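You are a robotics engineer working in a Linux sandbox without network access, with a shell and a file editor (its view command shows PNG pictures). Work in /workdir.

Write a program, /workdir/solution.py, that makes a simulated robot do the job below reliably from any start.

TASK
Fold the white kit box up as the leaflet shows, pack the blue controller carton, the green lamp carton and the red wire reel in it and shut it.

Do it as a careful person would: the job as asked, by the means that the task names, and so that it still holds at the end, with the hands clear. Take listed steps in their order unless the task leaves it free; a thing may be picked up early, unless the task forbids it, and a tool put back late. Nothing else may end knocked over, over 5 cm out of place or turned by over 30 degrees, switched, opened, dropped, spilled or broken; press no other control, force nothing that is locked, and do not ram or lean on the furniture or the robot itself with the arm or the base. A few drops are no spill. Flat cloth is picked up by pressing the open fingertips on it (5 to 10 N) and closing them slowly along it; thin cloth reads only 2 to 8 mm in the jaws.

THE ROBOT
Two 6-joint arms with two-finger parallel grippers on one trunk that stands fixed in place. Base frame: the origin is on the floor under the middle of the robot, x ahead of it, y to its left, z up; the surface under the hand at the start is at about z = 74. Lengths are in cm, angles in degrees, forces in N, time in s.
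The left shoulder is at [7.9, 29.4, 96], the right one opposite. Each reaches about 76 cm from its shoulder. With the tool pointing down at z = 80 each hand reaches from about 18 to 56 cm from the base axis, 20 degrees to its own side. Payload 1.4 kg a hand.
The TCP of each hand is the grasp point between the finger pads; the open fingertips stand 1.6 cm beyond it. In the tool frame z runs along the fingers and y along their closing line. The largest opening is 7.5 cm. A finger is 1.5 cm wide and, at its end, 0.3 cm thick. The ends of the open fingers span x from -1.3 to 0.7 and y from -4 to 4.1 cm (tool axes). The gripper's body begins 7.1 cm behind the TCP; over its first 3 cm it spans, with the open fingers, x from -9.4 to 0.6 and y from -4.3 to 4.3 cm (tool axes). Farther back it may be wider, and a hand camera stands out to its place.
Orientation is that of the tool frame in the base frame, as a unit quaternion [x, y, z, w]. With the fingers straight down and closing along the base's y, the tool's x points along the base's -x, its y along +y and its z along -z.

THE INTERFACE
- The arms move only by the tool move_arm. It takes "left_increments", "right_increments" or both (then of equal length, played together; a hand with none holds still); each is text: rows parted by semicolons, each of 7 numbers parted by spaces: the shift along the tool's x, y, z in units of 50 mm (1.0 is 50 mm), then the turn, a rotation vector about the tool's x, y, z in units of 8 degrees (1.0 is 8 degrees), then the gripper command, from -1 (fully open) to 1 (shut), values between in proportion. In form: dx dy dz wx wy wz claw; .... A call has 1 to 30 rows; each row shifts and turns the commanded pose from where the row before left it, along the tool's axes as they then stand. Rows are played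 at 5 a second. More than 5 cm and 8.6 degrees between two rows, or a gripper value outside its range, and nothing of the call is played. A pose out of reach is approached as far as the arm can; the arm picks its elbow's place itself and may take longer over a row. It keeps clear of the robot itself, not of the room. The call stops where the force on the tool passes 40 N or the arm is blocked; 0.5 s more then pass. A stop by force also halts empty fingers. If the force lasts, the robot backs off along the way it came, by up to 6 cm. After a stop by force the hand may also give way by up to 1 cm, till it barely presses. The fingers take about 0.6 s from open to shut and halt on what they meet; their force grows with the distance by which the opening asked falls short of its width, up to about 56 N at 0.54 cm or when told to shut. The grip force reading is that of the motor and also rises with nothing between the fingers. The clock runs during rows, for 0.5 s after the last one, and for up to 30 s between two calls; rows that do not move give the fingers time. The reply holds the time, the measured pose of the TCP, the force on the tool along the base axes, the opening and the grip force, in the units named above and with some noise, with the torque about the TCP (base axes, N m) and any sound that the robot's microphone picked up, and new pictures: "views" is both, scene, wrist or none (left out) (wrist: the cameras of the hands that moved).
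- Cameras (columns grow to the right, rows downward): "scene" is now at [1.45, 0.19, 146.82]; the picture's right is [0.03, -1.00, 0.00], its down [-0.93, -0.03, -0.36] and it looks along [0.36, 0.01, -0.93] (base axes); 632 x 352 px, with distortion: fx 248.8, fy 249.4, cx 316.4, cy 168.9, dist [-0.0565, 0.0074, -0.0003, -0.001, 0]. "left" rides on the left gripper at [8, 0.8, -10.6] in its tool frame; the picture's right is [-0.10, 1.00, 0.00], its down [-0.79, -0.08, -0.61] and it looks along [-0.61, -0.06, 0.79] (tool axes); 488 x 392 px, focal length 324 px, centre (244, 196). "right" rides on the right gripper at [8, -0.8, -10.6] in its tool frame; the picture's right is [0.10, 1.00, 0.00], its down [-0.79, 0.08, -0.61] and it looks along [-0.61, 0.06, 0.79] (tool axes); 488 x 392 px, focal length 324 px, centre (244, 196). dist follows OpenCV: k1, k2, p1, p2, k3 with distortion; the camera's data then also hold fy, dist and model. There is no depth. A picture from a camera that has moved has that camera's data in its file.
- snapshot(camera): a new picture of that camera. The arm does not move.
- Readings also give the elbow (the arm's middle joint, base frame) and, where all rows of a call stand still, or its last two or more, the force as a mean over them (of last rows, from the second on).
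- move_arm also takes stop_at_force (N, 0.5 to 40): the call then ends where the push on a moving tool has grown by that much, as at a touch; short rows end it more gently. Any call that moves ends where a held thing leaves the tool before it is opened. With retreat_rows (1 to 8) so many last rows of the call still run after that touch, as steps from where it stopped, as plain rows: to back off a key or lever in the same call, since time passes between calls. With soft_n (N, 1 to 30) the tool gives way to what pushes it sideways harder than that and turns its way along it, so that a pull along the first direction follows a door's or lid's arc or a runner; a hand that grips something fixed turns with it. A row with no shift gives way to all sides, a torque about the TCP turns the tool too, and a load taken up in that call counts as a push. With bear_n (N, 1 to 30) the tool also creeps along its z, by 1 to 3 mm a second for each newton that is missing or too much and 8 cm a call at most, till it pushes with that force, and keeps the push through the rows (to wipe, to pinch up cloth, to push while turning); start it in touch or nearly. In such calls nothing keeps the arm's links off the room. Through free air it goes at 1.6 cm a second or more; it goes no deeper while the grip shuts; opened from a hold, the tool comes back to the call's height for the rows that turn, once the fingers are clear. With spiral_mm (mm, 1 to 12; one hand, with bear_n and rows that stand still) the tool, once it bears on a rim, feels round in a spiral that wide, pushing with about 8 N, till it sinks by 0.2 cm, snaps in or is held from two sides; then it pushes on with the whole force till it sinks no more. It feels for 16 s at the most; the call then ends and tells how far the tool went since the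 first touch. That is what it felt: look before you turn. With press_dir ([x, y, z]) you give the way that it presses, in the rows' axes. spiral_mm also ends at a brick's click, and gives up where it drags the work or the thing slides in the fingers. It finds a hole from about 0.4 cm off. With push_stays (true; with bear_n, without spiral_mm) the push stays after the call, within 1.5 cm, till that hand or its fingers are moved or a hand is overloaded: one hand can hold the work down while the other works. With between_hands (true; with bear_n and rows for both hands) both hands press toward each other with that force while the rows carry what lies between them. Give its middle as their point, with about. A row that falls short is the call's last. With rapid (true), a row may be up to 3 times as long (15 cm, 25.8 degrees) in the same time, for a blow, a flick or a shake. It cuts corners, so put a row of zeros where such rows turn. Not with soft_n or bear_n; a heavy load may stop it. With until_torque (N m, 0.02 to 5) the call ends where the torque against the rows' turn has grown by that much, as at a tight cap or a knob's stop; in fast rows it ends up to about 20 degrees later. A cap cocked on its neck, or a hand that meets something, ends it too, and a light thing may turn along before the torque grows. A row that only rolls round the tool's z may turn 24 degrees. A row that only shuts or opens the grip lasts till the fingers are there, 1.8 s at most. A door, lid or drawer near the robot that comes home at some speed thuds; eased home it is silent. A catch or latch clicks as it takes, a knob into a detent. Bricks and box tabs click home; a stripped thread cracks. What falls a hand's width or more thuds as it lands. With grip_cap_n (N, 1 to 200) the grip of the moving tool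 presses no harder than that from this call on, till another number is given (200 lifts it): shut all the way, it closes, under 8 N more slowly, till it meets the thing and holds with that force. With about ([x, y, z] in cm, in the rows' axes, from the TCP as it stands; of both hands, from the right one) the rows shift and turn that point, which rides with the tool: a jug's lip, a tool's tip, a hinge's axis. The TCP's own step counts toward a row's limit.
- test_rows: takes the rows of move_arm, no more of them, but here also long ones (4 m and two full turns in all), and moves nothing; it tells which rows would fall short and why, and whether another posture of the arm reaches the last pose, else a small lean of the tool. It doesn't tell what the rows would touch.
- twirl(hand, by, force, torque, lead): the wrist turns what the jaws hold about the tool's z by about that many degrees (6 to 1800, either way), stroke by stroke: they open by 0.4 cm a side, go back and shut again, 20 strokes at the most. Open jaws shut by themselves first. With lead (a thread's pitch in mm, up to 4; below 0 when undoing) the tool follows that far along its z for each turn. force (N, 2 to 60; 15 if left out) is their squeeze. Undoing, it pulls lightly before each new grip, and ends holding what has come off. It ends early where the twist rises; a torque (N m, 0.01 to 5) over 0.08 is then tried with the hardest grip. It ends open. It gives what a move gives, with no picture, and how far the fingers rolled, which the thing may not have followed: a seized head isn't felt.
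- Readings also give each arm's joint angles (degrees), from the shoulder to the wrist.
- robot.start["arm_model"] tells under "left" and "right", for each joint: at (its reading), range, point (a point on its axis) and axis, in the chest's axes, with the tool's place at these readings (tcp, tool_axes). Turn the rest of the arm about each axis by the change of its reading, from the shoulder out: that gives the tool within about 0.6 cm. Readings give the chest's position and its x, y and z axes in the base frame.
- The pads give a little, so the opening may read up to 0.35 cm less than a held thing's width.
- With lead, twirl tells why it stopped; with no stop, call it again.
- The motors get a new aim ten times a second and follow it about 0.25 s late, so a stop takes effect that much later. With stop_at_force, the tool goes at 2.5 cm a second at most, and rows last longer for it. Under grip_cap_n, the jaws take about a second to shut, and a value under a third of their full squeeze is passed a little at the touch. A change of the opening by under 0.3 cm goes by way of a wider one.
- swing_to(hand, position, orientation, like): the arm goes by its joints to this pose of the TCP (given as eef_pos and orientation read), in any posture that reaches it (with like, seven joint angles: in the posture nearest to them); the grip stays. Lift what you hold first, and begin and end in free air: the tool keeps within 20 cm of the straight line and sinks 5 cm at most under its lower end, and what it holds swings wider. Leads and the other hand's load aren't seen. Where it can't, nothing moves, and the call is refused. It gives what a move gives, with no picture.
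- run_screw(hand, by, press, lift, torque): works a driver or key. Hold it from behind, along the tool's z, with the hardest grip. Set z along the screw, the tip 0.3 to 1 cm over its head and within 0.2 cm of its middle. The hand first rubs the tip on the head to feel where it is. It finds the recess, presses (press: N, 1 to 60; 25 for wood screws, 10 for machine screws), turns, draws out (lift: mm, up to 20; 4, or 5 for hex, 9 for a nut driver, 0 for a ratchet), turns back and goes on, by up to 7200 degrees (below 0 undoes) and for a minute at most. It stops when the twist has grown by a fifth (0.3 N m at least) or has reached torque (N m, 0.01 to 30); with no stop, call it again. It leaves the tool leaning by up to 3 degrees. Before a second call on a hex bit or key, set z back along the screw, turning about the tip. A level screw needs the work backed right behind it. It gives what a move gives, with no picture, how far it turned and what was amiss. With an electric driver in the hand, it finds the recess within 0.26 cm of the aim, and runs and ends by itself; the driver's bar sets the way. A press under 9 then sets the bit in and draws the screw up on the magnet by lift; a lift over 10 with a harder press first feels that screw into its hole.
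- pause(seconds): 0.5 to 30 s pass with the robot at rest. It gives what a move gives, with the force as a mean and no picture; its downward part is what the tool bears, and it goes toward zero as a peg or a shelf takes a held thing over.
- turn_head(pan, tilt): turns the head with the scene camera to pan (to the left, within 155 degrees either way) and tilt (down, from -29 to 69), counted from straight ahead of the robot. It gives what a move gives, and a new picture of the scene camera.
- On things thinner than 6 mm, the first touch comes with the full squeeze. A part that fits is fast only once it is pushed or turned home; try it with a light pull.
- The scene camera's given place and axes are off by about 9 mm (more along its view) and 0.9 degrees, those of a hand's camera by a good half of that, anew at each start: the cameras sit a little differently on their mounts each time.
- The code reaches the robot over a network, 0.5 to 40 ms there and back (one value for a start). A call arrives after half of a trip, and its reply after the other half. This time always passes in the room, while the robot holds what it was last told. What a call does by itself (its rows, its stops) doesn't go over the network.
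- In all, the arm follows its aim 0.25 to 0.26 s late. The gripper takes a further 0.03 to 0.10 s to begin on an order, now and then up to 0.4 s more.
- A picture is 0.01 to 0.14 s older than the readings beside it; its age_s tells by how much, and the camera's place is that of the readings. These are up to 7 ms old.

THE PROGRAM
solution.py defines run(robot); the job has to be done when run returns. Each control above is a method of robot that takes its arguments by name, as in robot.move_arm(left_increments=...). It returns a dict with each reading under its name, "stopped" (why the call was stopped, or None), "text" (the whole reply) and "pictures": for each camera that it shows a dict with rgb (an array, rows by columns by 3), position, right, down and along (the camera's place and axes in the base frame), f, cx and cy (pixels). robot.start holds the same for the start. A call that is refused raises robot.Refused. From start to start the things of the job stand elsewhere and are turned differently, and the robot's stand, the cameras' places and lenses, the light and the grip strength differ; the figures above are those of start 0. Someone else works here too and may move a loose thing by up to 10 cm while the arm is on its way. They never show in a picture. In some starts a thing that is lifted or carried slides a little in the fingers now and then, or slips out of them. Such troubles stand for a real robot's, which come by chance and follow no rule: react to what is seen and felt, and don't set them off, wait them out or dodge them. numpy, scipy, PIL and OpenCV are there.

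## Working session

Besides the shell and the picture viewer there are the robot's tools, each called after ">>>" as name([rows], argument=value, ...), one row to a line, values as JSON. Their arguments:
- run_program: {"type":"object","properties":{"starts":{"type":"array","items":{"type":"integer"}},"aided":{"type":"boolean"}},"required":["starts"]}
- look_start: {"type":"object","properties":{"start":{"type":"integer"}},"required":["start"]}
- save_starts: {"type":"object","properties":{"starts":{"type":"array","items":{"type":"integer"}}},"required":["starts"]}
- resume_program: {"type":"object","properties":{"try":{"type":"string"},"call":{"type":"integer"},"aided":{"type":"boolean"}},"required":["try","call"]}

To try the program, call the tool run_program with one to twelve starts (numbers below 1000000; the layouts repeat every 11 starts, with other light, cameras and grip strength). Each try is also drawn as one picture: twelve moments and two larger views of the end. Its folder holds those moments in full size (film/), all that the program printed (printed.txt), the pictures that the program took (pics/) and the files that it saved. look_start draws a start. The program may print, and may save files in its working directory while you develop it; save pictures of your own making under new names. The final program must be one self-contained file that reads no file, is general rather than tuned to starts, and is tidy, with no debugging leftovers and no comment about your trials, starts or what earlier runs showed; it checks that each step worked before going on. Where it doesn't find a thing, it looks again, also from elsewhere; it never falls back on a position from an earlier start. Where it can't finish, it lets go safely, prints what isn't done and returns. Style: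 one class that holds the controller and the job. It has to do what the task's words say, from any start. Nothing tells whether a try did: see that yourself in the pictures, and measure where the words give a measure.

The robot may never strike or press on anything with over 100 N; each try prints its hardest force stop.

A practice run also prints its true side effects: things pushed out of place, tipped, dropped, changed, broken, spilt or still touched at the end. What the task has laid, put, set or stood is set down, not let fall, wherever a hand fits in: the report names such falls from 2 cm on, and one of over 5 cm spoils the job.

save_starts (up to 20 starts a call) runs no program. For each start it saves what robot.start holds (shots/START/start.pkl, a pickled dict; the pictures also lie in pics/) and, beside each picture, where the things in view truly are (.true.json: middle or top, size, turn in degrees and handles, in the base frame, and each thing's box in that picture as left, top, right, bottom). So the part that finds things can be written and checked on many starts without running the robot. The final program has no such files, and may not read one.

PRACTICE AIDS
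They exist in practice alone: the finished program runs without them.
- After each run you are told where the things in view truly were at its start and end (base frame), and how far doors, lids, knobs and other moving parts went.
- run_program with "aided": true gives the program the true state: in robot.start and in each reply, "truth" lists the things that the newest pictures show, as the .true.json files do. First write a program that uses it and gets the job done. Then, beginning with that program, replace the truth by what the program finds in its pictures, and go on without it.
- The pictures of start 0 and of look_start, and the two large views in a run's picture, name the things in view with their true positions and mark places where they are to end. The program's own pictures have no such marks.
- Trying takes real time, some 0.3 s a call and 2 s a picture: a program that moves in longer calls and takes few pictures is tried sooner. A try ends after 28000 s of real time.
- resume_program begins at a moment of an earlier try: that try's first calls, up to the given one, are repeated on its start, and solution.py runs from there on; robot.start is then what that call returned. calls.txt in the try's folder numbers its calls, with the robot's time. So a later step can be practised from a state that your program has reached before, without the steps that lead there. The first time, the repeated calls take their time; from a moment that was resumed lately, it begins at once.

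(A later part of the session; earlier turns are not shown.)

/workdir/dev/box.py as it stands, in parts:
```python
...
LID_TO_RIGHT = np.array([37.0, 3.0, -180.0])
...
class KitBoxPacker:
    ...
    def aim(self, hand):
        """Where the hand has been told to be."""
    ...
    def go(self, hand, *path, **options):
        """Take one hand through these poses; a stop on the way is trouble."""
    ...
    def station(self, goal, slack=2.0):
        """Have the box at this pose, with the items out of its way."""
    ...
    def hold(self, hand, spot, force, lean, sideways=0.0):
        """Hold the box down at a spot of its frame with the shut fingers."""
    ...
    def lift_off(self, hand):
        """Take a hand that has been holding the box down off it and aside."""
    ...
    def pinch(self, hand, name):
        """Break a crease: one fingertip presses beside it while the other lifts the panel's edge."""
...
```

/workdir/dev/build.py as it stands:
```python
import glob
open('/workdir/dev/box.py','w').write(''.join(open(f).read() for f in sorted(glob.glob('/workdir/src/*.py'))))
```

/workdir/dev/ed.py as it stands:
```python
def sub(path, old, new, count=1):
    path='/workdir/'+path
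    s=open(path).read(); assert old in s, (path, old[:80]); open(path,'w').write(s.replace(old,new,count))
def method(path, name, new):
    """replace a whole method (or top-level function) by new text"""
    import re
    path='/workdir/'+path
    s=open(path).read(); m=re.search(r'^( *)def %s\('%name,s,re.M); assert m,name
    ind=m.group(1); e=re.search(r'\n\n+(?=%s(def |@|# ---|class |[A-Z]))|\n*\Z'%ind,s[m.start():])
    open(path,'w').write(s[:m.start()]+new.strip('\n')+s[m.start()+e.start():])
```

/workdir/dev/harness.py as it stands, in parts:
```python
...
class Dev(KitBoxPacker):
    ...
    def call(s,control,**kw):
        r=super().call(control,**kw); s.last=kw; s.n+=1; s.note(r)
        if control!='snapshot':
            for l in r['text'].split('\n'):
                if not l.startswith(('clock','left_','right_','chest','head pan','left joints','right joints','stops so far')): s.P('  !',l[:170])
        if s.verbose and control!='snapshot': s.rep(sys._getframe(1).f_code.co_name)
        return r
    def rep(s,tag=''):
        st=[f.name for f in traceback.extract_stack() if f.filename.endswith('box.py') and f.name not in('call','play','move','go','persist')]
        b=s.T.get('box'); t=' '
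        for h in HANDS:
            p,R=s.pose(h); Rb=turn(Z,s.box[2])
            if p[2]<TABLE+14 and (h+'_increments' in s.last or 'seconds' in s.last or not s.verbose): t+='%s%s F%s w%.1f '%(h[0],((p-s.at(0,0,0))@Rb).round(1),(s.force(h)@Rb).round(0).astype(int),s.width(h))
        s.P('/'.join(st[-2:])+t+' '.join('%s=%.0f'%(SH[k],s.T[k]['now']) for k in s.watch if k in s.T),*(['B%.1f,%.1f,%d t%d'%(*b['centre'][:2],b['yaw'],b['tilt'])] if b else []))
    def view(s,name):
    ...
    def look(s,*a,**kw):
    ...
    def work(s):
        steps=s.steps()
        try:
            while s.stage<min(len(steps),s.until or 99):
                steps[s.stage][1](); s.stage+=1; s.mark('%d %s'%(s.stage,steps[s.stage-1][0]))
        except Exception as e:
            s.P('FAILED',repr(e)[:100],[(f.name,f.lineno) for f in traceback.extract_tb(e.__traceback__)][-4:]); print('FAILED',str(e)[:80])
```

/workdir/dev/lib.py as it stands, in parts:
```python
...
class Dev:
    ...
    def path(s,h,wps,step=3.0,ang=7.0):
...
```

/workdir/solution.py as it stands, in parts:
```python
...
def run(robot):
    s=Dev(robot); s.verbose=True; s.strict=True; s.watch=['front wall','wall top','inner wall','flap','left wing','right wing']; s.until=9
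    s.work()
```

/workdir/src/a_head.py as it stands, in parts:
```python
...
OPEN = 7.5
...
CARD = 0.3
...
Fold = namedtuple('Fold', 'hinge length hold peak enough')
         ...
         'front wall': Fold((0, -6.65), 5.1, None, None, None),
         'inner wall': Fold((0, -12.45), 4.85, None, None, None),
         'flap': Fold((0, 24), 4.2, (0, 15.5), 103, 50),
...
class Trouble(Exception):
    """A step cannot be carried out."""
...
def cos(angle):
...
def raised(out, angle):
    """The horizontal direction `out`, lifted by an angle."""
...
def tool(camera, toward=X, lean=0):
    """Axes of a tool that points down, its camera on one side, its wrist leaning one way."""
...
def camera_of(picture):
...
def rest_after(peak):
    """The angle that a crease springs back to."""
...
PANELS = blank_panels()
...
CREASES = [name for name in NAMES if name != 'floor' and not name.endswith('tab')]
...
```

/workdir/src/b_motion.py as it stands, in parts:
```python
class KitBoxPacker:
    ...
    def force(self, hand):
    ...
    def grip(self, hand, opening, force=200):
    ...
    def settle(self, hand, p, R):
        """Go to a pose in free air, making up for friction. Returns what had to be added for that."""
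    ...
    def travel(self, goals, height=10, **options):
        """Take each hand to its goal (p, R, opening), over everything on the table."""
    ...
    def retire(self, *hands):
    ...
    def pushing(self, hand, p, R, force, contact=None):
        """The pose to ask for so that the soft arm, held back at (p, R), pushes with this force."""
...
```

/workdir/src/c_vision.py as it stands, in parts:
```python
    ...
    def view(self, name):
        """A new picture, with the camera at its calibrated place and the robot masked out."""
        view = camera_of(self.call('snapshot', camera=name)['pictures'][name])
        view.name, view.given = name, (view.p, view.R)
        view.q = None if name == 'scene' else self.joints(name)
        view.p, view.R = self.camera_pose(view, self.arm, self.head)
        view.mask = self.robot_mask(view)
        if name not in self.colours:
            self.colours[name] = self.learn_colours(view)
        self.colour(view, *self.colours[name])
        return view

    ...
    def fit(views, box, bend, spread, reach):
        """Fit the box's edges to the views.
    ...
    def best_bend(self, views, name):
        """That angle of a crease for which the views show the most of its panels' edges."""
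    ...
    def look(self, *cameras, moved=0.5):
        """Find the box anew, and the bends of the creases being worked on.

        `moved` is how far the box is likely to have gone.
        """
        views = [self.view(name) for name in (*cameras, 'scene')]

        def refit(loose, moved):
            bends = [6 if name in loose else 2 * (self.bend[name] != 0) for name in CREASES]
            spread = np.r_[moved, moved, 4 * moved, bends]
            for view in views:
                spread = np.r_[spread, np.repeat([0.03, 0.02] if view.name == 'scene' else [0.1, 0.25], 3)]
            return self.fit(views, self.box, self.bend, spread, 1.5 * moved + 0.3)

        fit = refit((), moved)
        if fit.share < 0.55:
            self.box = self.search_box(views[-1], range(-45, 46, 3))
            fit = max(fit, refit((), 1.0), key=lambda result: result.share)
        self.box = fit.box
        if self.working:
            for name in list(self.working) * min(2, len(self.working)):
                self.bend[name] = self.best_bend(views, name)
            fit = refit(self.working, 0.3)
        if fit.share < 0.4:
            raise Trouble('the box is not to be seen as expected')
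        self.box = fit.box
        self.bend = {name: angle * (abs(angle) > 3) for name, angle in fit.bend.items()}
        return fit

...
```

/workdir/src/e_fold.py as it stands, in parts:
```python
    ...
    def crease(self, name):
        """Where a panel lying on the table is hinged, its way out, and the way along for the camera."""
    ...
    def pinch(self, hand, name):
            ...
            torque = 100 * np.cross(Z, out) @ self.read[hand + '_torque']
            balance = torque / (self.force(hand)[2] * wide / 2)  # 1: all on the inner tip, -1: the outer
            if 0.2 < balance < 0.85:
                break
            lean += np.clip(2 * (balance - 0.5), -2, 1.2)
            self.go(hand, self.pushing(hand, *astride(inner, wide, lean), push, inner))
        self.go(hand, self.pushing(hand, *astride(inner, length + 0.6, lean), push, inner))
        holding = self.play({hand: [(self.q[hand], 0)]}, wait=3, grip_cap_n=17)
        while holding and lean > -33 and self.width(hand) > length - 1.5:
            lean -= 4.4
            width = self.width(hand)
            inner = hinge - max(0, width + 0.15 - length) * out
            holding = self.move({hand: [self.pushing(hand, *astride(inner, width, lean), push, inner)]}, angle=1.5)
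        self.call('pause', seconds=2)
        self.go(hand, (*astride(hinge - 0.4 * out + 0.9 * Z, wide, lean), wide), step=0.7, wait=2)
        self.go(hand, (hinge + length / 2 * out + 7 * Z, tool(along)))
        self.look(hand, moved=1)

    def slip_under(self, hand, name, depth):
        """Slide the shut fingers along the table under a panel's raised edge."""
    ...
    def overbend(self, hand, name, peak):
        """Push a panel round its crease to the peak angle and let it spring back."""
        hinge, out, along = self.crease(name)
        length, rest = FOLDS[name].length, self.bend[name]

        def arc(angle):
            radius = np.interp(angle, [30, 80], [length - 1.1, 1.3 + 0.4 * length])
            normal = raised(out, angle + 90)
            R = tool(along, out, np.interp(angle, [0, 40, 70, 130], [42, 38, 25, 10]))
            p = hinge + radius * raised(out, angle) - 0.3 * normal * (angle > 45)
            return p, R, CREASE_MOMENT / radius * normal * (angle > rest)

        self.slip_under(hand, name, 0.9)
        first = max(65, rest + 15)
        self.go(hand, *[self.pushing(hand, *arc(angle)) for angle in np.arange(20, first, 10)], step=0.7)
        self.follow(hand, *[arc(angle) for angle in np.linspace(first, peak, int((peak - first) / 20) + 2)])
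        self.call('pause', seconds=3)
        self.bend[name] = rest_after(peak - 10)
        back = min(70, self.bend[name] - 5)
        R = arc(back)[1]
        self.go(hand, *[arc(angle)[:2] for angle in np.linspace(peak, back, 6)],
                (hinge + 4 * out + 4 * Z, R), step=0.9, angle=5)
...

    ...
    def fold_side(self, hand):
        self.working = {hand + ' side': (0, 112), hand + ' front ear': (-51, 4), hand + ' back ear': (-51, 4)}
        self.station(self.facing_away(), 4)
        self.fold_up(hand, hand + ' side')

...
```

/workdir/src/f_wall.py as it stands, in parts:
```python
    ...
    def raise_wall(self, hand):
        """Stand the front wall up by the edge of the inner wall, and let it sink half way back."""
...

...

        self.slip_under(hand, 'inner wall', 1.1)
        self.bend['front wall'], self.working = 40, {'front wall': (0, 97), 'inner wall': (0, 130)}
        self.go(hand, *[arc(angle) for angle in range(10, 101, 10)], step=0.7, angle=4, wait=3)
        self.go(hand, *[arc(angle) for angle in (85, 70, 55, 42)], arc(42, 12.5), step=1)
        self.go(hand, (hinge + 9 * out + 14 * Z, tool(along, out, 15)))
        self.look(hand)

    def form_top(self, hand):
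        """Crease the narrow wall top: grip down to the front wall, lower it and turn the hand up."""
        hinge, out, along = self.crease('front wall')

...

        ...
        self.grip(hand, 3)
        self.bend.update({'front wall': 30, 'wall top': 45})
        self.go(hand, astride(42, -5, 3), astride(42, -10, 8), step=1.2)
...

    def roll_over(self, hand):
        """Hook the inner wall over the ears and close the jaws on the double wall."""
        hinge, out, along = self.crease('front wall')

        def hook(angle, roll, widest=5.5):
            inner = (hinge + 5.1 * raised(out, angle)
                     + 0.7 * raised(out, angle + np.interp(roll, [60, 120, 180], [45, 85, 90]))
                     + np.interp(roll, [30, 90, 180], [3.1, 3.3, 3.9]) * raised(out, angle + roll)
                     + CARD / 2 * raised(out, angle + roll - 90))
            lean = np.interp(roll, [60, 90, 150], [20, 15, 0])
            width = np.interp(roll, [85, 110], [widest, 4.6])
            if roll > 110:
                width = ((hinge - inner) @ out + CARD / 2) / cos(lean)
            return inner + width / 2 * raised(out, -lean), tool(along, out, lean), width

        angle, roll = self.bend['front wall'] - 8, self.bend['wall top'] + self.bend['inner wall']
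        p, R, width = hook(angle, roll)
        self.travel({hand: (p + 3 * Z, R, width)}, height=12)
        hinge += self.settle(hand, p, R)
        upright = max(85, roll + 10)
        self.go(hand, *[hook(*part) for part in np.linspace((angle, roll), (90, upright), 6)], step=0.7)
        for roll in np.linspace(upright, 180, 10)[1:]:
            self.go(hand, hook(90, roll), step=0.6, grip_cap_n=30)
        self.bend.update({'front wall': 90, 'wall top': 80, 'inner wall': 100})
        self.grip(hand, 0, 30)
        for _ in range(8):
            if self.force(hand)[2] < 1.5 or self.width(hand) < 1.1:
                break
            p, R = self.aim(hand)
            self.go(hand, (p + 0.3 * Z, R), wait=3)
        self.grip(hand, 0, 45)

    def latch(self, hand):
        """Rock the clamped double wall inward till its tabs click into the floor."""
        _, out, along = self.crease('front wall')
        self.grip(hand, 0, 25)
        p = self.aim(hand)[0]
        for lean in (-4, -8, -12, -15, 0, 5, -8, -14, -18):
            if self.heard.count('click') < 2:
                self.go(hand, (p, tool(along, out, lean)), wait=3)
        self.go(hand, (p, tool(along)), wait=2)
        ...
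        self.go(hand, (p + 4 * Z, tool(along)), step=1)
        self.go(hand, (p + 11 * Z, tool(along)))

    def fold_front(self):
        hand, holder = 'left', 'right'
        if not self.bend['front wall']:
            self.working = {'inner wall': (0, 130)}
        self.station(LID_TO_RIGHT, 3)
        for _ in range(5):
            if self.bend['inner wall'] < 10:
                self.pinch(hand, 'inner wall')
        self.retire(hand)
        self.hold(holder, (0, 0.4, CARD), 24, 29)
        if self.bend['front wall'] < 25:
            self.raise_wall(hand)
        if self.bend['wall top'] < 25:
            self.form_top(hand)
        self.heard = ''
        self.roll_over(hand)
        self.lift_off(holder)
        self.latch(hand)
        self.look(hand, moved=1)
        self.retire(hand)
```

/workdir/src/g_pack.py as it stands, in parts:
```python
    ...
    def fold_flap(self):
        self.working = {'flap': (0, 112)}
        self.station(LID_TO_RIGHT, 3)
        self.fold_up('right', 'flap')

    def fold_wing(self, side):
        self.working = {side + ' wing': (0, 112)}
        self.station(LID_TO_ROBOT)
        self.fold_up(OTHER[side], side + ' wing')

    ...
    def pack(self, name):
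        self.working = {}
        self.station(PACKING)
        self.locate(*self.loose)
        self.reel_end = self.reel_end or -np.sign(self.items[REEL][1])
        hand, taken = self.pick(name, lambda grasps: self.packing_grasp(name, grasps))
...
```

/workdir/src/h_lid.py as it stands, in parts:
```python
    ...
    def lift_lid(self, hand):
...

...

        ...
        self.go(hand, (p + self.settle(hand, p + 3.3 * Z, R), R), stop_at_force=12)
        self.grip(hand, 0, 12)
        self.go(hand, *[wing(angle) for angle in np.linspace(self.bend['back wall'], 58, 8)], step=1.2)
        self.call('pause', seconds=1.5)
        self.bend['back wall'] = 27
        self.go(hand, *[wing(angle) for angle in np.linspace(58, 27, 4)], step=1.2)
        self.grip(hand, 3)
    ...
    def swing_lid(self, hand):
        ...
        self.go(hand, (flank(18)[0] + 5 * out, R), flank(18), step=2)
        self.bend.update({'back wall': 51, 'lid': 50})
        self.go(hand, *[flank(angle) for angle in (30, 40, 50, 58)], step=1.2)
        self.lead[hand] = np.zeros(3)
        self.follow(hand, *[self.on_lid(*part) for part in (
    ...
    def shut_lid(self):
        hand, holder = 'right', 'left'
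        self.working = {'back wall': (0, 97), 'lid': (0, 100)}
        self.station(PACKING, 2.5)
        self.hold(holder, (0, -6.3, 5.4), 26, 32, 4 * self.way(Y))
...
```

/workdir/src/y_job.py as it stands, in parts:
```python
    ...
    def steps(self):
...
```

```bash
cd /workdir; cat > /tmp/e.py <<'E'
import sys; sys.path.insert(0,'dev')
from ed import *
sub('src/c_vision.py','''        view = camera_of(self.call('snapshot', camera=name)['pictures'][name])
''','''        if name != 'scene':
            self.call('pause', seconds=0.5)
        view = camera_of(self.call('snapshot', camera=name)['pictures'][name])
''')
sub('src/c_vision.py','self.bend[name] = self.best_bend(views, name)','self.bend[name] = self.best_bend(fit.cameras, name)')
sub('src/f_wall.py',"40, {'front wall': (0, 97), 'inner wall': (0, 130)}","42, {'front wall': (0, 70), 'inner wall': (0, 50)}")
sub('src/f_wall.py',"self.working = {'inner wall': (0, 130)}","self.working = {'inner wall': (0, 50)}")
sub('src/f_wall.py',"{'front wall': 30, 'wall top': 45}","{'front wall': 27, 'wall top': 45, 'inner wall': 17}")
sub('src/f_wall.py','''        self.bend.update({'front wall': 90, 'wall top': 80, 'inner wall': 100})
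''','''        self.bend.update({'front wall': 90, 'wall top': 80, 'inner wall': 100})
        self.working = {'front wall': (0, 97), 'inner wall': (25, 110)}
''')
sub('dev/harness.py',"if s.verbose and control!='snapshot':","if s.verbose and control!='snapshot' and kw.get('seconds')!=0.5:")
sub('dev/harness.py',"for k in s.watch if k in s.T)","for k in s.watch if k in s.T and abs(s.T[k]['now'])>1.5)")
E
python3 /tmp/e.py; python3 dev/build.py; sed -i 's/s.until=9/s.until=6/' solution.py
```

```text
(no output)
```

>>> resume_program(try="055_start2", call=408, aided=true)

```text
start 2: the program ran to its end; ended at 913 s after 103 calls; force stops 1, the hardest at 44 N; side effects: kit box is still touched; kit box front is still touched; kit box inner is still touched; kit box left side is still touched; picture: runs/058_start2/film.png
truly, at the start (base frame, cm): white kit box middle [37.2, 7.1, 74.1], turned -94.0 degrees; blue controller carton middle [22.4, 28.5, 74.9], turned -149.0 degrees; white kit box inside top [37.4, 7.1, 74.3], turned -94.0 degrees; green lamp carton middle [21.4, -28.6, 74.9], turned -104.0 degrees; red wire reel middle [54.5, -27.0, 74.9], turned -81.0 degrees; white kit box front wall middle [28.0, 7.7, 74.1], turned to -0.0 degrees (shut 90.0, open 0.0); white kit box wall top middle [25.1, 7.8, 74.1], turned to -0.0 degrees (shut 90.0, open 0.0); white kit box left front ear middle [28.7, 18.8, 74.1], turned to -0.0 degrees (shut 90.0, open 0.0); white kit box inner wall middle [22.3, 8.0, 74.1], turned to -0.0 degrees (shut 90.0, open 0.0); white kit box right front ear middle [27.3, -3.5, 74.1], turned to -0.0 degrees (shut 90.0, open 0.0); white kit box right side middle [36.5, -4.1, 74.1], turned to -0.0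 degrees (shut 90.0, open 0.0); white kit box left side middle [37.9, 18.3, 74.1], turned to -0.0 degrees (shut 90.0, open 0.0); white kit box back wall middle [46.4, 6.5, 74.1], turned to -0.0 degrees (shut 90.0, open 0.0); white kit box right back ear middle [45.7, -4.7, 74.1], turned to 0.0 degrees (shut 90.0, open 0.0); white kit box left back ear middle [47.1, 17.7, 74.1], turned to 0.0 degrees (shut 90.0, open 0.0); white kit box lid middle [55.1, 6.0, 74.1], turned to -0.0 degrees (shut 90.0, open 0.0)
truly, at the end (base frame, cm): white kit box middle [35.2, 1.6, 74.1], turned 175.0 degrees; blue controller carton middle [32.2, 37.7, 74.9], turned -178.0 degrees; white kit box inside top [35.2, 1.5, 74.3], turned 175.0 degrees; white kit box wall top middle [35.8, 8.0, 79.5], turned to 52.1 degrees (shut 90.0, open 0.0); white kit box inner wall middle [35.6, 5.3, 79.0], turned to 53.2 degrees (shut 90.0, open 0.0); white kit box front wall middle [35.8, 8.2, 76.7], turned to 90.3 degrees (shut 90.0, open 0.0); white kit box right front ear middle [29.8, 8.3, 76.9], turned to 93.2 degrees (shut 90.0, open 0.0); white kit box left front ear middle [41.7, 5.8, 76.6], turned to 123.6 degrees (shut 90.0, open 0.0); white kit box right back ear middle [28.7, -4.3, 76.9], turned to 88.1 degrees (shut 90.0, open 0.0); white kit box left back ear middle [40.4, -5.4, 76.6], turned to 84.8 degrees (shut 90.0, open 0.0); white kit box back wall middle [34.5, -7.6, 74.1], turned to 0.1 degrees (shut 90.0, open 0.0); white kit box right side middle [26.4, 2.4, 76.7], turned to 85.3 degrees (shut 90.0, open 0.0); white kit box left side middle [43.8, 0.9, 76.7], turned to 92.1 degrees (shut 90.0, open 0.0); white kit box lid middle [33.8, -16.2, 74.2], turned to -0.1 degrees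 (shut 90.0, open 0.0); white kit box right lid wing middle [23.7, -15.7, 74.2], turned to 0.1 degrees (shut 90.0, open 0.0); white kit box left lid wing middle [43.8, -17.4, 74.2], turned to 0.7 degrees (shut 90.0, open 0.0)
truly, parts that move: white kit box front wall turns from 90 (shut) to 0 (open) degrees: -0 at the start, -0.5 to 91.3 on the way, 90.3 at the end; white kit box wall top turns from 90 (shut) to 0 (open) degrees: -0 at the start, -1.5 to 81.9 on the way, 52.1 at the end; white kit box left front ear turns from 90 (shut) to 0 (open) degrees: -0 at the start, -0 to 126.3 on the way, 123.6 at the end; white kit box inner wall turns from 90 (shut) to 0 (open) degrees: -0 at the start, -0 to 65.6 on the way, 53.2 at the end; white kit box right front ear turns from 90 (shut) to 0 (open) degrees: -0 at the start, -0 to 101.5 on the way, 93.2 at the end; white kit box right side turns from 90 (shut) to 0 (open) degrees: -0 at the start, -0 to 85.3 on the way, 85.3 at the end; white kit box left side turns from 90 (shut) to 0 (open) degrees: -0 at the start, -0 to 92.1 on the way, 92.1 at the end; white kit box back wall turns from 90 (shut) to 0 (open) degrees: -0 at the start, -0.3 to 0.2 on the way, 0.1 at the end
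FAILED the left hand was stopped: stopped in row 1 (left hand): the force on the tool p
```

```bash
cd /workdir; grep -E "look" runs/058_start2/log.txt | cut -c1-150; tail -22 runs/058_start2/log.txt | cut -c1-150
```

```text
409 look  0.88 box [  36.7    2.5 -179.5] err [ 0.6 -0.3 -0.5] IW=8(-0) RS=85 RF=87 RB=89 LS=90 LF=84 LB=86
413 look l 0.87 box [  36.7    2.5 -179.6] err [ 0.6 -0.3 -0.6] IW=5(-0) RS=85 RF=87 RB=89 LS=92(88) LF=84 LB=85
434 look l 0.87 box [  36.4    1.9 -182.5] err [ 0.7 -0.2 -0.5] IW=9(13) RS=85 RF=88 RB=89 LS=90(85) LF=84 LB=85
438 look l 0.87 box [  36.4    1.9 -182.5] err [ 0.7 -0.2 -0.5] IW=10(13) RS=85 RF=88 RB=89 LS=90(85) LF=85 LB=85
459 look l 0.79 box [  36.     1.2 -185.3] err [ 0.7 -0.3 -0.3] IW=13(26) RS=84 RF=87 RB=89 LS=88(81) LF=84 LB=85
464 look r 0.82 box [  36.     1.3 -185.2] err [ 0.7 -0.2 -0.2] IW=24 RS=85 RF=89 RB=87 LS=87(81) LF=84 LB=84
479 look l 0.70 box [  35.9    1.3 -185. ] err [ 0.6 -0.3  0. ] FW=41(38) IW=27 RS=85 RF=88 RB=87 LS=85(81) LF=84 LB=84
499 look l 0.73 box [  35.9    1.3 -185.3] err [ 0.6 -0.3 -0.3] FW=22(27) WT=46 IW=26(19) RS=85 RF=87 RB=87 LS=85(81) LF=84 LB=84
492 fold_front/form_top l[  0.4 -11.7   0.7] F[ 3 -4  5] w0.3 r[ 0.4  0.7 -0.2] F[-3  5 24] w0.0 FW=6 WT=82 IW=16 B35.3,1.6,175 t0
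493 fold_front/form_top l[  0.4 -11.2   2.6] F[-4 -1  0] w0.3 FW=28 WT=57 IW=10 B35.3,1.6,175 t0
494 form_top/grip l[  0.3 -10.6   2.5] F[ 1 -1 -1] w3.0 FW=27 WT=44 IW=14 B35.3,1.6,175 t0
495 fold_front/form_top l[ 0.1 -8.5 10.9] F[ 1 -1 -2] w3.0 FW=27 WT=44 IW=19 B35.3,1.6,175 t0
496 fold_front/form_top FW=27 WT=44 IW=19 B35.3,1.6,175 t0
499 look l 0.73 box [  35.9    1.3 -185.3] err [ 0.6 -0.3 -0.3] FW=22(27) WT=46 IW=26(19) RS=85 RF=87 RB=87 LS=85(81) LF=84 LB=84
500 roll_over/travel l[  0.2 -15.1   7.5] F[-1  0  1] w5.5 FW=27 WT=44 IW=19 B35.2,1.6,175 t0
501 roll_over/settle l[  0.2 -15.    4.6] F[0 0 2] w5.5 FW=27 WT=44 IW=19 B35.2,1.6,175 t0
502 roll_over/settle l[  0.1 -14.9   4.3] F[ 1 -1  1] w5.5 FW=27 WT=44 IW=19 B35.2,1.6,175 t0
503 fold_front/roll_over l[ 0.3 -5.6  5.3] F[ 2 -3  4] w5.5 FW=72 WT=69 IW=32 B35.2,1.6,175 t0
504 fold_front/roll_over l[ 0.3 -5.   4.9] F[ 2 -3  8] w5.2 FW=80 WT=66 IW=33 B35.2,1.6,175 t0
505 fold_front/roll_over l[ 0.3 -4.7  4.6] F[ 1 -3 12] w4.9 FW=86 WT=63 IW=36 B35.2,1.6,175 t0
506 fold_front/roll_over l[ 0.4 -4.6  4.4] F[ 0 -6 18] w4.3 FW=91 WT=56 IW=42 B35.2,1.6,175 t0
507 fold_front/roll_over l[ 0.5 -4.6  4.3] F[ -1 -10  26] w4.2 FW=91 WT=53 IW=47 B35.2,1.6,175 t0
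508 fold_front/roll_over l[ 0.7 -4.8  4. ] F[-2 -7 28] w4.1 FW=91 WT=49 IW=53 B35.2,1.6,175 t0
509 fold_front/roll_over l[ 0.8 -4.8  3.8] F[-2 -8 32] w4.1 FW=91 WT=48 IW=55 B35.2,1.6,175 t0
510 fold_front/roll_over l[ 0.8 -5.   3.7] F[-2 -3 39] w4.0 FW=91 WT=40 IW=66 B35.2,1.6,175 t0
511   ! stopped in row 1 (left hand): the force on the tool passed its limit at 44 N (the readings are from after the stop); the commanded pose is now
511 fold_front/roll_over l[ 0.5 -4.8  4.4] F[-1 -3 11] w4.7 FW=90 WT=52 IW=53 B35.2,1.6,175 t0
511 TROUBLE the left hand was stopped: stopped in row 1 (left hand): the force on the tool passed its limit at 44 N (the readings are from after the s
511 <lambda> l[ 0.5 -4.8  4.4] F[-1 -3 11] w4.7 FW=90 WT=52 IW=53 B35.2,1.6,175 t0
511 FAILED RuntimeError(Trouble('the left hand was stopped: stopped in row 1 (left hand): the force on the tool [('<lambda>', 1626), ('persist', 61), 
```

```bash
cd /workdir; cat > /tmp/e.py <<'E'
import sys; sys.path.insert(0,'dev')
from ed import *
sub('src/a_head.py',"Fold((0, -12.45), 4.85","Fold((2.8, -12.45), 4.85")
sub('src/e_fold.py','''        while holding and lean > -33 and self.width(hand) > length - 1.5:
            lean -= 4.4
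''','''        while holding and lean > -33 and self.width(hand) > length - 1.5:
            self.bend[name] = max(self.bend[name], rest_after(9 - lean))
            lean -= 4.4
''')
sub('src/e_fold.py','''        self.slip_under(hand, name, 0.9)
''','''        self.working = {name: (0, 112), **{ear: (-51, 4) for ear in CREASES if PANELS[ear][0] == name}}
        self.slip_under(hand, name, 0.9)
''')
sub('src/e_fold.py','''        self.working = {hand + ' side': (0, 112), hand + ' front ear': (-51, 4), hand + ' back ear': (-51, 4)}
''','')
sub('src/g_pack.py',"        self.working = {'flap': (0, 112)}\n","")
sub('src/g_pack.py',"        self.working = {side + ' wing': (0, 112)}\n","")
sub('src/g_pack.py',"        self.working = {}\n","")
sub('src/h_lid.py',"        self.working = {'back wall': (0, 97), 'lid': (0, 100)}\n","")
sub('src/h_lid.py',"        self.bend['back wall'] = 27\n","        self.bend['back wall'] = 27\n")
sub('src/h_lid.py',"        self.grip(hand, 0, 12)\n","        self.working['back wall'] = 0, 97\n        self.grip(hand, 0, 12)\n")
sub('src/h_lid.py',"        self.bend.update({'back wall': 51, 'lid': 50})\n","        self.bend.update({'back wall': 51, 'lid': 50})\n        self.working['lid'] = 0, 100\n")
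sub('src/y_job.py',"""            try:
                step()
""","""            self.working = {}
            try:
                step()
""")
sub('dev/harness.py',"steps[s.stage][1](); s.stage+=1","s.working={}; steps[s.stage][1](); s.stage+=1")
method('src/f_wall.py','roll_over','''
    def roll_over(self, hand):
        """Stand the front wall up with the outer finger, and roll the inner wall in with the other."""
        hinge, out, along = self.crease('front wall')

        def standing(angle, width=OPEN, back=0):
            R = tool(along, out, 42)
            outer = hinge + 4.2 * raised(out, angle) - CARD / 2 * raised(out, angle + 90) - back * R[:, 2]
            push = 0.06 * angle * raised(out, angle + 90) * (angle > rest)
            return (*self.pushing(hand, outer - width / 2 * raised(out, -42), R, push, outer), width)

        def hook(roll):
            inner = (hinge + 5.1 * Z + 0.7 * raised(out, 90 + np.interp(roll, [60, 120, 180], [45, 85, 90]))
                     + np.interp(roll, [90, 180], [3.3, 3.9]) * raised(out, 90 + roll) + CARD / 2 * raised(out, roll))
            lean = np.interp(roll, [70, 90, 150], [42, 25, 0])
            width = ((hinge - inner) @ out + CARD / 2) / cos(lean)
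            push = np.interp(roll, [70, 140], [-5, 0]) * out
            return (*self.pushing(hand, inner + width / 2 * raised(out, -lean), tool(along, out, lean), push), width)

        rest = min(self.bend['front wall'], 60) - 5
        p, R = hinge + 12 * out + 13 * Z, tool(along, out, 42)
        self.travel({hand: (p, R, OPEN)}, height=13)
        hinge += self.settle(hand, *standing(rest, back=7)[:2])
        self.go(hand, *[standing(angle) for angle in np.linspace(rest, 90, 7)], step=1, wait=1)
        self.go(hand, *[standing(90, width) for width in (7, 6.5, 6, 5.5, 5)])
        self.bend.update({'front wall': 48, 'wall top': 48, 'inner wall': 30})
        self.working = {'front wall': (0, 97), 'inner wall': (0, 110)}
        for roll in range(70, 181, 10):
            self.go(hand, hook(roll), step=0.6, angle=5, grip_cap_n=30)
            if roll < 150 and self.force(hand)[2] > 18:
                raise Trouble('an ear is in the way of the inner wall')
        self.grip(hand, 0, 30)
        for _ in range(8):
            if self.force(hand)[2] < 1.5 or self.width(hand) < 1.1:
                break
            p, R = self.aim(hand)
            self.go(hand, (p + 0.3 * Z, R), wait=3)
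        self.grip(hand, 0, 45)
        self.bend.update({'front wall': 90, 'wall top': 80, 'inner wall': 100})
''')
sub('src/f_wall.py','''        if not self.bend['front wall']:
            self.working = {'inner wall': (0, 50)}
''','')
E
python3 /tmp/e.py; python3 dev/build.py; grep -n "pinch" runs/058_start2/log.txt | sed -n 4,22p | cut -c1-120
```

```text
8:417 pinch/press l[  0.1 -15.   -0.2] F[-2  0 22] w6.4  B36.1,2.8,-179 t0
9:418 fold_front/pinch l[  0.2 -14.9  -0.2] F[-2 -4 22] w6.4  B36.1,2.8,-179 t0
10:419 fold_front/pinch l[  0.2 -14.6  -0.2] F[-1 -3 25] w5.6  B36.1,2.8,-179 t0
11:420 fold_front/pinch l[  0.2 -14.5   0. ] F[-2 -4 25] w5.6 WT=4 IW=3 B36.1,2.8,-179 t0
12:421 fold_front/pinch l[  0.2 -14.5   0.2] F[-2 -3 21] w5.6 WT=6 IW=5 B36.1,2.8,-179 t0
13:422 fold_front/pinch l[  0.2 -14.5   0.5] F[-1 -2 20] w5.5 WT=8 IW=8 B36.1,2.8,-179 t0
14:423 fold_front/pinch l[  0.2 -14.6   0.7] F[-4  0 22] w5.2 WT=9 IW=12 B36.1,2.8,-179 t0
15:424 fold_front/pinch l[  0.3 -14.5   0.8] F[-1 -1 23] w5.2 WT=9 IW=16 B36.1,2.8,-179 t0
16:425 fold_front/pinch l[  0.2 -14.4   1. ] F[-1  0 20] w5.1 WT=9 IW=20 B36.1,2.8,-179 t0
17:426 fold_front/pinch l[  0.2 -14.3   1.2] F[-1  1 23] w5.1 WT=9 IW=25 B36.1,2.8,-179 t0
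18:427 fold_front/pinch l[  0.3 -14.4   1.4] F[ 2 -3 21] w4.5 WT=6 IW=31 B36.1,2.8,-179 t0
19:428 fold_front/pinch l[  0.4 -14.4   1.6] F[-2  0 26] w4.1 WT=5 IW=38 B36.1,2.8,-179 t0
20:429 fold_front/pinch l[  0.4 -14.4   1.6] F[-4  1 24] w4.1 WT=4 IW=39 B36.1,2.8,-179 t0
21:430 fold_front/pinch l[ -0.1 -14.5   2.7] F[-1  0 -2] w6.3 IW=13 B35.7,2.1,178 t0
22:431 fold_front/pinch l[  0.1 -15.1   7.1] F[-3  1  0] w6.3 IW=13 B35.7,2.1,178 t0
26:439 pinch/settle l[  0.4 -15.3   1.5] F[1 1 1] w6.3 IW=13 B35.7,2.1,178 t0
27:440 pinch/settle l[ -0.1 -15.    1.4] F[ 2 -1  0] w6.3 IW=13 B35.7,2.1,178 t0
28:441 pinch/press l[ -0.  -14.9   0.1] F[ 3 -1  2] w6.3 IW=13 B35.7,2.1,178 t0
29:442 pinch/press l[ -0.  -15.   -0.2] F[-1 -3 22] w6.3 IW=13 B35.7,2.1,178 t0
```

>>> resume_program(try="055_start2", call=408, aided=true)

```text
start 2: the program ran to its end; ended at 911 s after 103 calls; force stops 0; side effects: none; picture: runs/059_start2/film.png
truly, at the start (base frame, cm): white kit box middle [37.2, 7.1, 74.1], turned -94.0 degrees; blue controller carton middle [22.4, 28.5, 74.9], turned -149.0 degrees; white kit box inside top [37.4, 7.1, 74.3], turned -94.0 degrees; green lamp carton middle [21.4, -28.6, 74.9], turned -104.0 degrees; red wire reel middle [54.5, -27.0, 74.9], turned -81.0 degrees; white kit box front wall middle [28.0, 7.7, 74.1], turned to -0.0 degrees (shut 90.0, open 0.0); white kit box wall top middle [25.1, 7.8, 74.1], turned to -0.0 degrees (shut 90.0, open 0.0); white kit box left front ear middle [28.7, 18.8, 74.1], turned to -0.0 degrees (shut 90.0, open 0.0); white kit box inner wall middle [22.3, 8.0, 74.1], turned to -0.0 degrees (shut 90.0, open 0.0); white kit box right front ear middle [27.3, -3.5, 74.1], turned to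 -0.0 degrees (shut 90.0, open 0.0); white kit box right side middle [36.5, -4.1, 74.1], turned to -0.0 degrees (shut 90.0, open 0.0); white kit box left side middle [37.9, 18.3, 74.1], turned to -0.0 degrees (shut 90.0, open 0.0); white kit box back wall middle [46.4, 6.5, 74.1], turned to -0.0 degrees (shut 90.0, open 0.0); white kit box right back ear middle [45.7, -4.7, 74.1], turned to 0.0 degrees (shut 90.0, open 0.0); white kit box left back ear middle [47.1, 17.7, 74.1], turned to 0.0 degrees (shut 90.0, open 0.0); white kit box lid middle [55.1, 6.0, 74.1], turned to -0.0 degrees (shut 90.0, open 0.0)
truly, at the end (base frame, cm): white kit box middle [36.2, 1.3, 74.2], turned -179.0 degrees; blue controller carton middle [32.2, 37.7, 74.9], turned -178.0 degrees; white kit box inside top [36.2, 1.1, 74.3], turned -179.0 degrees; green lamp carton middle [32.8, -37.7, 74.9], turned -178.0 degrees; red wire reel middle [42.6, -37.6, 74.9], turned -170.0 degrees; white kit box lid flap middle [36.5, -24.9, 74.2], turned to 0.0 degrees (shut 90.0, open 0.0); white kit box right lid wing middle [26.3, -17.0, 74.2], turned to 0.1 degrees (shut 90.0, open 0.0); white kit box lid middle [36.4, -16.6, 74.2], turned to 0.2 degrees (shut 90.0, open 0.0); white kit box wall top middle [36.2, 7.7, 79.3], turned to 78.6 degrees (shut 90.0, open 0.0); white kit box left lid wing middle [46.5, -16.8, 74.2], turned to 0.7 degrees (shut 90.0, open 0.0); white kit box front wall middle [36.2, 8.0, 76.7], turned to 89.6 degrees (shut 90.0, open 0.0); white kit box inner wall middle [36.2, 7.3, 76.9], turned to 100.4 degrees (shut 90.0, open 0.0); white kit box back wall middle [36.3, -7.9, 74.2], turned to -0.3 degrees (shut 90.0, open 0.0); white kit box right back ear middle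 [30.4, -5.2, 76.8], turned to 88.1 degrees (shut 90.0, open 0.0); white kit box left back ear middle [42.2, -5.2, 76.8], turned to 84.9 degrees (shut 90.0, open 0.0); white kit box right side middle [27.5, 1.2, 76.7], turned to 88.8 degrees (shut 90.0, open 0.0)
truly, parts that move: white kit box front wall turns from 90 (shut) to 0 (open) degrees: -0 at the start, -0.2 to 90.6 on the way, 89.6 at the end; white kit box wall top turns from 90 (shut) to 0 (open) degrees: -0 at the start, -1.1 to 84.8 on the way, 78.6 at the end; white kit box left front ear turns from 90 (shut) to 0 (open) degrees: -0 at the start, -0 to 103.2 on the way, 89.6 at the end; white kit box inner wall turns from 90 (shut) to 0 (open) degrees: -0 at the start, -0 to 110.4 on the way, 100.4 at the end; white kit box right front ear turns from 90 (shut) to 0 (open) degrees: -0 at the start, -0 to 95.7 on the way, 89.6 at the end; white kit box right side turns from 90 (shut) to 0 (open) degrees: -0 at the start, -0 to 88.8 on the way, 88.8 at the end; white kit box left side turns from 90 (shut) to 0 (open) degrees: -0 at the start, -0 to 92 on the way, 88.8 at the end; white kit box back wall turns from 90 (shut) to 0 (open) degrees: -0 at the start, -0.6 to 0.2 on the way, -0.3 at the end
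```

```bash
cd /workdir; grep -E "look" runs/059_start2/log.txt | cut -c1-150; awk '$1>=420 && $1<=431' runs/059_start2/log.txt | cut -c1-120;  awk '$1>=472' runs/059_start2/log.txt | cut -c1-130
```

```text
409 look  0.86 box [  36.8    2.5 -179.6] err [ 0.7 -0.3 -0.6] RS=85 RF=87 RB=89 LS=90 LF=84 LB=86
413 look l 0.86 box [  36.8    2.5 -179.7] err [ 0.7 -0.3 -0.7] RS=85 RF=88 RB=89 LS=92(88) LF=84 LB=86
436 look l 0.88 box [  36.9    1.7 -180.2] err [ 0.6 -0.2 -0.2] IW=14 RS=85 RF=88 RB=89 LS=93(88) LF=84 LB=85
441 look r 0.84 box [  36.9    1.7 -180.2] err [ 0.6 -0.2 -0.2] IW=13 RS=86 RF=89 RB=88 LS=93(88) LF=84 LB=84
456 look l 0.71 box [  37.     1.7 -180. ] err [ 0.7 -0.2 -0. ] FW=41 IW=26(18) RS=85 RF=88 RB=87 LS=92(88) LF=85 LB=84
476 look l 0.76 box [  37.     1.7 -180.2] err [ 0.7 -0.3 -0.2] FW=22(27) WT=46 IW=24(15) RS=85 RF=88 RB=88 LS=91(87) LF=85 LB=84
509 look l 0.77 box [  36.9    0.9 -179.7] err [ 0.7 -0.4 -0.7] FW=86(90) WT=80 IW=0(100) RS=88 RF=88 RB=88 LS=93(89) LF=85(90) LB=85
420 fold_front/pinch l[  2.9 -14.9  -0.2] F[-2 -5 23] w6.3  B36.1,2.8,-179 t0
421 fold_front/pinch l[  3.  -14.7  -0.2] F[-3 -3 23] w5.9  B36.1,2.8,-179 t0
422 fold_front/pinch l[  2.9 -14.7   0.1] F[-2 -4 23] w5.9 WT=4 IW=3 B36.1,2.8,-179 t0
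423 fold_front/pinch l[  2.9 -14.6   0.3] F[-2 -3 22] w5.9 WT=6 IW=6 B36.1,2.8,-179 t0
424 fold_front/pinch l[  3.  -14.6   0.5] F[-2 -3 22] w5.9 WT=8 IW=8 B36.1,2.8,-179 t0
425 fold_front/pinch l[  2.9 -14.6   0.8] F[-3  0 19] w5.4 WT=9 IW=12 B36.1,2.8,-179 t0
426 fold_front/pinch l[  3.  -14.6   1. ] F[ 0 -2 21] w5.4 WT=9 IW=16 B36.1,2.8,-179 t0
427 fold_front/pinch l[  3.  -14.4   1.2] F[ 0 -1 20] w5.4 WT=9 IW=21 B36.1,2.7,-179 t0
428 fold_front/pinch l[  3.1 -14.3   1.4] F[-1  0 20] w5.3 WT=9 IW=26 B36.1,2.7,-179 t0
429 fold_front/pinch l[  3.1 -14.4   1.5] F[-1  1 16] w4.8 WT=6 IW=32 B36.1,2.7,-179 t0
430 fold_front/pinch l[  3.1 -14.5   1.7] F[-2  2 20] w4.5 WT=4 IW=38 B36.1,2.7,-179 t0
431 fold_front/pinch l[  3.1 -14.5   1.7] F[-1  1 19] w4.5 WT=4 IW=38 B36.1,2.7,-179 t0
472 fold_front/form_top l[-0.3 -8.4 10.9] F[ 3 -2  0] w3.0 FW=27 WT=47 IW=15 B36.3,2.0,-180 t0
473 fold_front/form_top l[  0.1 -15.8  13.9] F[-3  0  0] w3.0 FW=27 WT=47 IW=15 B36.3,2.0,-180 t0
476 look l 0.76 box [  37.     1.7 -180.2] err [ 0.7 -0.3 -0.2] FW=22(27) WT=46 IW=24(15) RS=85 RF=88 RB=88 LS=91(87) LF=85 LB=84
477 roll_over/travel l[  0.1 -18.7  13. ] F[3 1 0] w7.5 FW=27 WT=47 IW=15 B36.3,2.0,-180 t0
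478 roll_over/settle l[  0.4 -12.6   8.8] F[ 1 -1  2] w7.5 FW=27 WT=47 IW=15 B36.3,2.0,-180 t0
479 roll_over/settle l[ -0.2 -12.6   8.9] F[3 0 1] w7.5 FW=27 WT=47 IW=15 B36.3,2.0,-180 t0
480 fold_front/roll_over l[ 0.  -3.8  6.7] F[ 1 -6 -3] w7.5 FW=90 WT=46 IW=15 B36.3,2.0,-180 t0
481 fold_front/roll_over l[-0.1 -4.8  6.1] F[ 0 -4  2] w5.0 FW=91 WT=46 IW=15 B36.3,2.0,-180 t0
482 fold_front/roll_over l[-0.1 -4.8  5.3] F[ 0 -4  3] w5.0 FW=91 WT=51 IW=16 B36.3,2.0,-180 t0
483 fold_front/roll_over l[-0.1 -4.6  5. ] F[ 0 -5  0] w4.8 FW=90 WT=59 IW=19 B36.3,2.0,-180 t0
484 fold_front/roll_over l[-0.1 -4.6  4.9] F[ 3 -4  0] w4.5 FW=91 WT=63 IW=22 B36.3,2.0,-180 t0
485 fold_front/roll_over l[-0.3 -4.5  4.5] F[ 2 -5  3] w4.5 FW=91 WT=68 IW=25 B36.3,2.0,-180 t0
486 fold_front/roll_over l[-0.2 -4.6  4.1] F[ 2 -5  6] w4.3 FW=91 WT=71 IW=30 B36.3,2.0,-180 t0
487 fold_front/roll_over l[-0.2 -4.7  3.6] F[ 2 -5  8] w4.1 FW=91 WT=75 IW=38 B36.3,2.0,-180 t0
488 fold_front/roll_over l[-0.2 -4.9  3.3] F[ 1 -4  9] w3.6 FW=91 WT=75 IW=49 B36.3,2.0,-180 t0
489 fold_front/roll_over l[-0.2 -5.3  2.7] F[ 2 -1  6] w3.2 FW=88 WT=78 IW=61 B36.3,2.0,-180 t0
490 fold_front/roll_over l[-0.1 -5.5  2.5] F[ 2 -3  6] w2.8 FW=90 WT=81 IW=65 B36.3,2.0,-180 t0
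491 fold_front/roll_over l[-0.1 -5.6  2. ] F[ 2 -2  4] w2.6 FW=88 WT=84 IW=70 B36.3,2.0,-180 t0
492 fold_front/roll_over l[-0.  -5.9  2. ] F[-3  0 13] w1.7 FW=90 WT=81 IW=84 B36.3,2.0,-180 t0
493 fold_front/roll_over l[-0.1 -6.1  1.9] F[-3 -1 17] w1.5 FW=90 WT=74 IW=95 B36.3,2.0,-180 t0
494 roll_over/grip l[-0.1 -6.4  1.9] F[-4  1 16] w0.9 FW=90 WT=70 IW=110 B36.3,2.0,-180 t0
495 roll_over/grip l[-0.  -6.4  1.9] F[ 1 -1 15] w0.8 FW=90 WT=70 IW=110 B36.3,2.0,-180 t0
496 fold_front/lift_off r[0.2 0.6 0.7] F[-2 -2 -2] w0.0 FW=90 WT=70 IW=110 B36.3,2.0,-180 t0
497 fold_front/lift_off r[-0.1  2.   6.2] F[ 0  0 -2] w0.0 FW=90 WT=70 IW=110 B36.3,2.0,-180 t0
498 retire/travel FW=90 WT=70 IW=110 B36.3,2.0,-180 t0
499 latch/grip l[-0.1 -6.4  1.9] F[ 1 -2 14] w0.9 FW=90 WT=70 IW=110 B36.3,2.0,-180 t0
500 fold_front/latch l[-0.  -6.4  1.9] F[-1 -5 11] w0.9 FW=90 WT=72 IW=108 B36.3,2.0,-180 t0
501 fold_front/latch l[-0.  -5.7  1.9] F[-2 -2 12] w1.0 FW=90 WT=75 IW=105 B36.2,1.2,179 t0
502   ! heard: click, click
502 fold_front/latch l[-0.  -5.6  1.9] F[-4 -1 11] w1.2 FW=90 WT=80 IW=101 B36.2,0.9,178 t0
503 fold_front/latch l[-0.1 -6.   1.8] F[-3  3 13] w0.9 FW=90 WT=80 IW=101 B36.2,1.3,-179 t1
504 latch/grip l[-0.1 -6.3  1.4] F[0 1 1] w2.6 FW=90 WT=79 IW=100 B36.2,1.3,-179 t0
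505 fold_front/latch l[-0.3 -6.2  5. ] F[ 0 -1 -2] w2.6 FW=90 WT=79 IW=100 B36.2,1.3,-179 t0
506 fold_front/latch l[-0.9 -5.8 12. ] F[ 0  1 -2] w2.6 FW=90 WT=79 IW=100 B36.2,1.3,-179 t0
509 look l 0.77 box [  36.9    0.9 -179.7] err [ 0.7 -0.4 -0.7] FW=86(90) WT=80 IW=0(100) RS=88 RF=88 RB=88 LS=93(89) LF=85(90) LB
510 retire/travel FW=90 WT=79 IW=100 B36.2,1.3,-179 t0
511 MARK 6 fold the double front wall clock 911.5 real 143
```

```bash
cd /workdir; cat > /tmp/e.py <<'E'
import sys; sys.path.insert(0,'dev')
from ed import *
sub('src/f_wall.py','''        self.go(hand, (hinge + 9 * out + 14 * Z, tool(along, out, 15)))
        self.look(hand)

    def form_top''','''        self.go(hand, (hinge + 9 * out + 14 * Z, tool(along, out, 15)))
        self.look(hand)
        if self.bend['front wall'] < 25:
            raise Trouble('the front wall has not come up')

    def form_top''')
sub('src/f_wall.py','''        self.grip(hand, 0, 30)
        for angle, lean, force in''','''        self.grip(hand, 0, 30)
        self.working = {'front wall': (0, 70), 'wall top': (0, 75)}
        for angle, lean, force in''')
sub('src/f_wall.py','''        self.go(hand, (hinge + 9 * out + 14 * Z, tool(along, out, 15)))
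        self.look(hand)

    def roll_over''','''        self.go(hand, (hinge + 9 * out + 14 * Z, tool(along, out, 15)))
        self.look(hand)
        if self.bend['wall top'] < 25:
            raise Trouble('the wall top is not creased')

    def roll_over''')
sub('src/f_wall.py',"{'front wall': (0, 97), 'inner wall': (0, 110)}","{'front wall': (0, 97), 'inner wall': (12, 70)}")
sub('src/f_wall.py','''        self.grip(hand, 0, 45)
        self.bend.update({'front wall': 90, 'wall top': 80, 'inner wall': 100})
''','''        self.grip(hand, 0, 45)
        self.bend['inner wall'] = 55
''')
sub('src/f_wall.py','''        self.go(hand, (p + 11 * Z, tool(along)))
''','''        self.go(hand, (p + 11 * Z, tool(along)))
        if 'click' not in self.heard:
            raise Trouble('the tabs have not clicked into the floor')
        self.bend.update({'front wall': 90, 'wall top': 79, 'inner wall': 100})
        self.working = {'front wall': (0, 97)}
        self.call('pause', seconds=4)
        self.look(hand, moved=1)
        if self.bend['front wall'] < 75:
            self.bend.update({'wall top': 48, 'inner wall': 55})
            raise Trouble('the front wall has sprung open')
        self.bend.update({'front wall': 90, 'left front ear': 90, 'right front ear': 90})
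''')
method('src/f_wall.py','fold_front','''
    def fold_front(self):
        hand, holder = 'left', 'right'
        self.station(LID_TO_RIGHT, 3)
        flat = self.bend['front wall'] < 25 and self.bend['wall top'] < 25
        for _ in range(4):
            if flat and self.bend['inner wall'] < 10:
                self.pinch(hand, 'inner wall')
        self.retire(hand)
        self.hold(holder, (0, 0.4, CARD), 24, 29)
        if flat:
            self.raise_wall(hand)
        if self.bend['wall top'] < 25:
            self.form_top(hand)
        self.heard = ''
        self.roll_over(hand)
        self.lift_off(holder)
        self.latch(hand)
        self.retire(hand)
''')
E
python3 /tmp/e.py; python3 dev/build.py; cat > solution.py <<'E'
import sys; sys.path.insert(0,'/workdir/dev')
from harness import *
def run(robot):
    s=Dev(robot); s.verbose=True; s.strict=True; s.watch=['back wall','lid','flap','left wing','right wing']
    s.bend.update({'front wall':90,'wall top':79,'inner wall':100,'left front ear':90,'right front ear':90})
    s.work()
E
```

```text
(no output)
```

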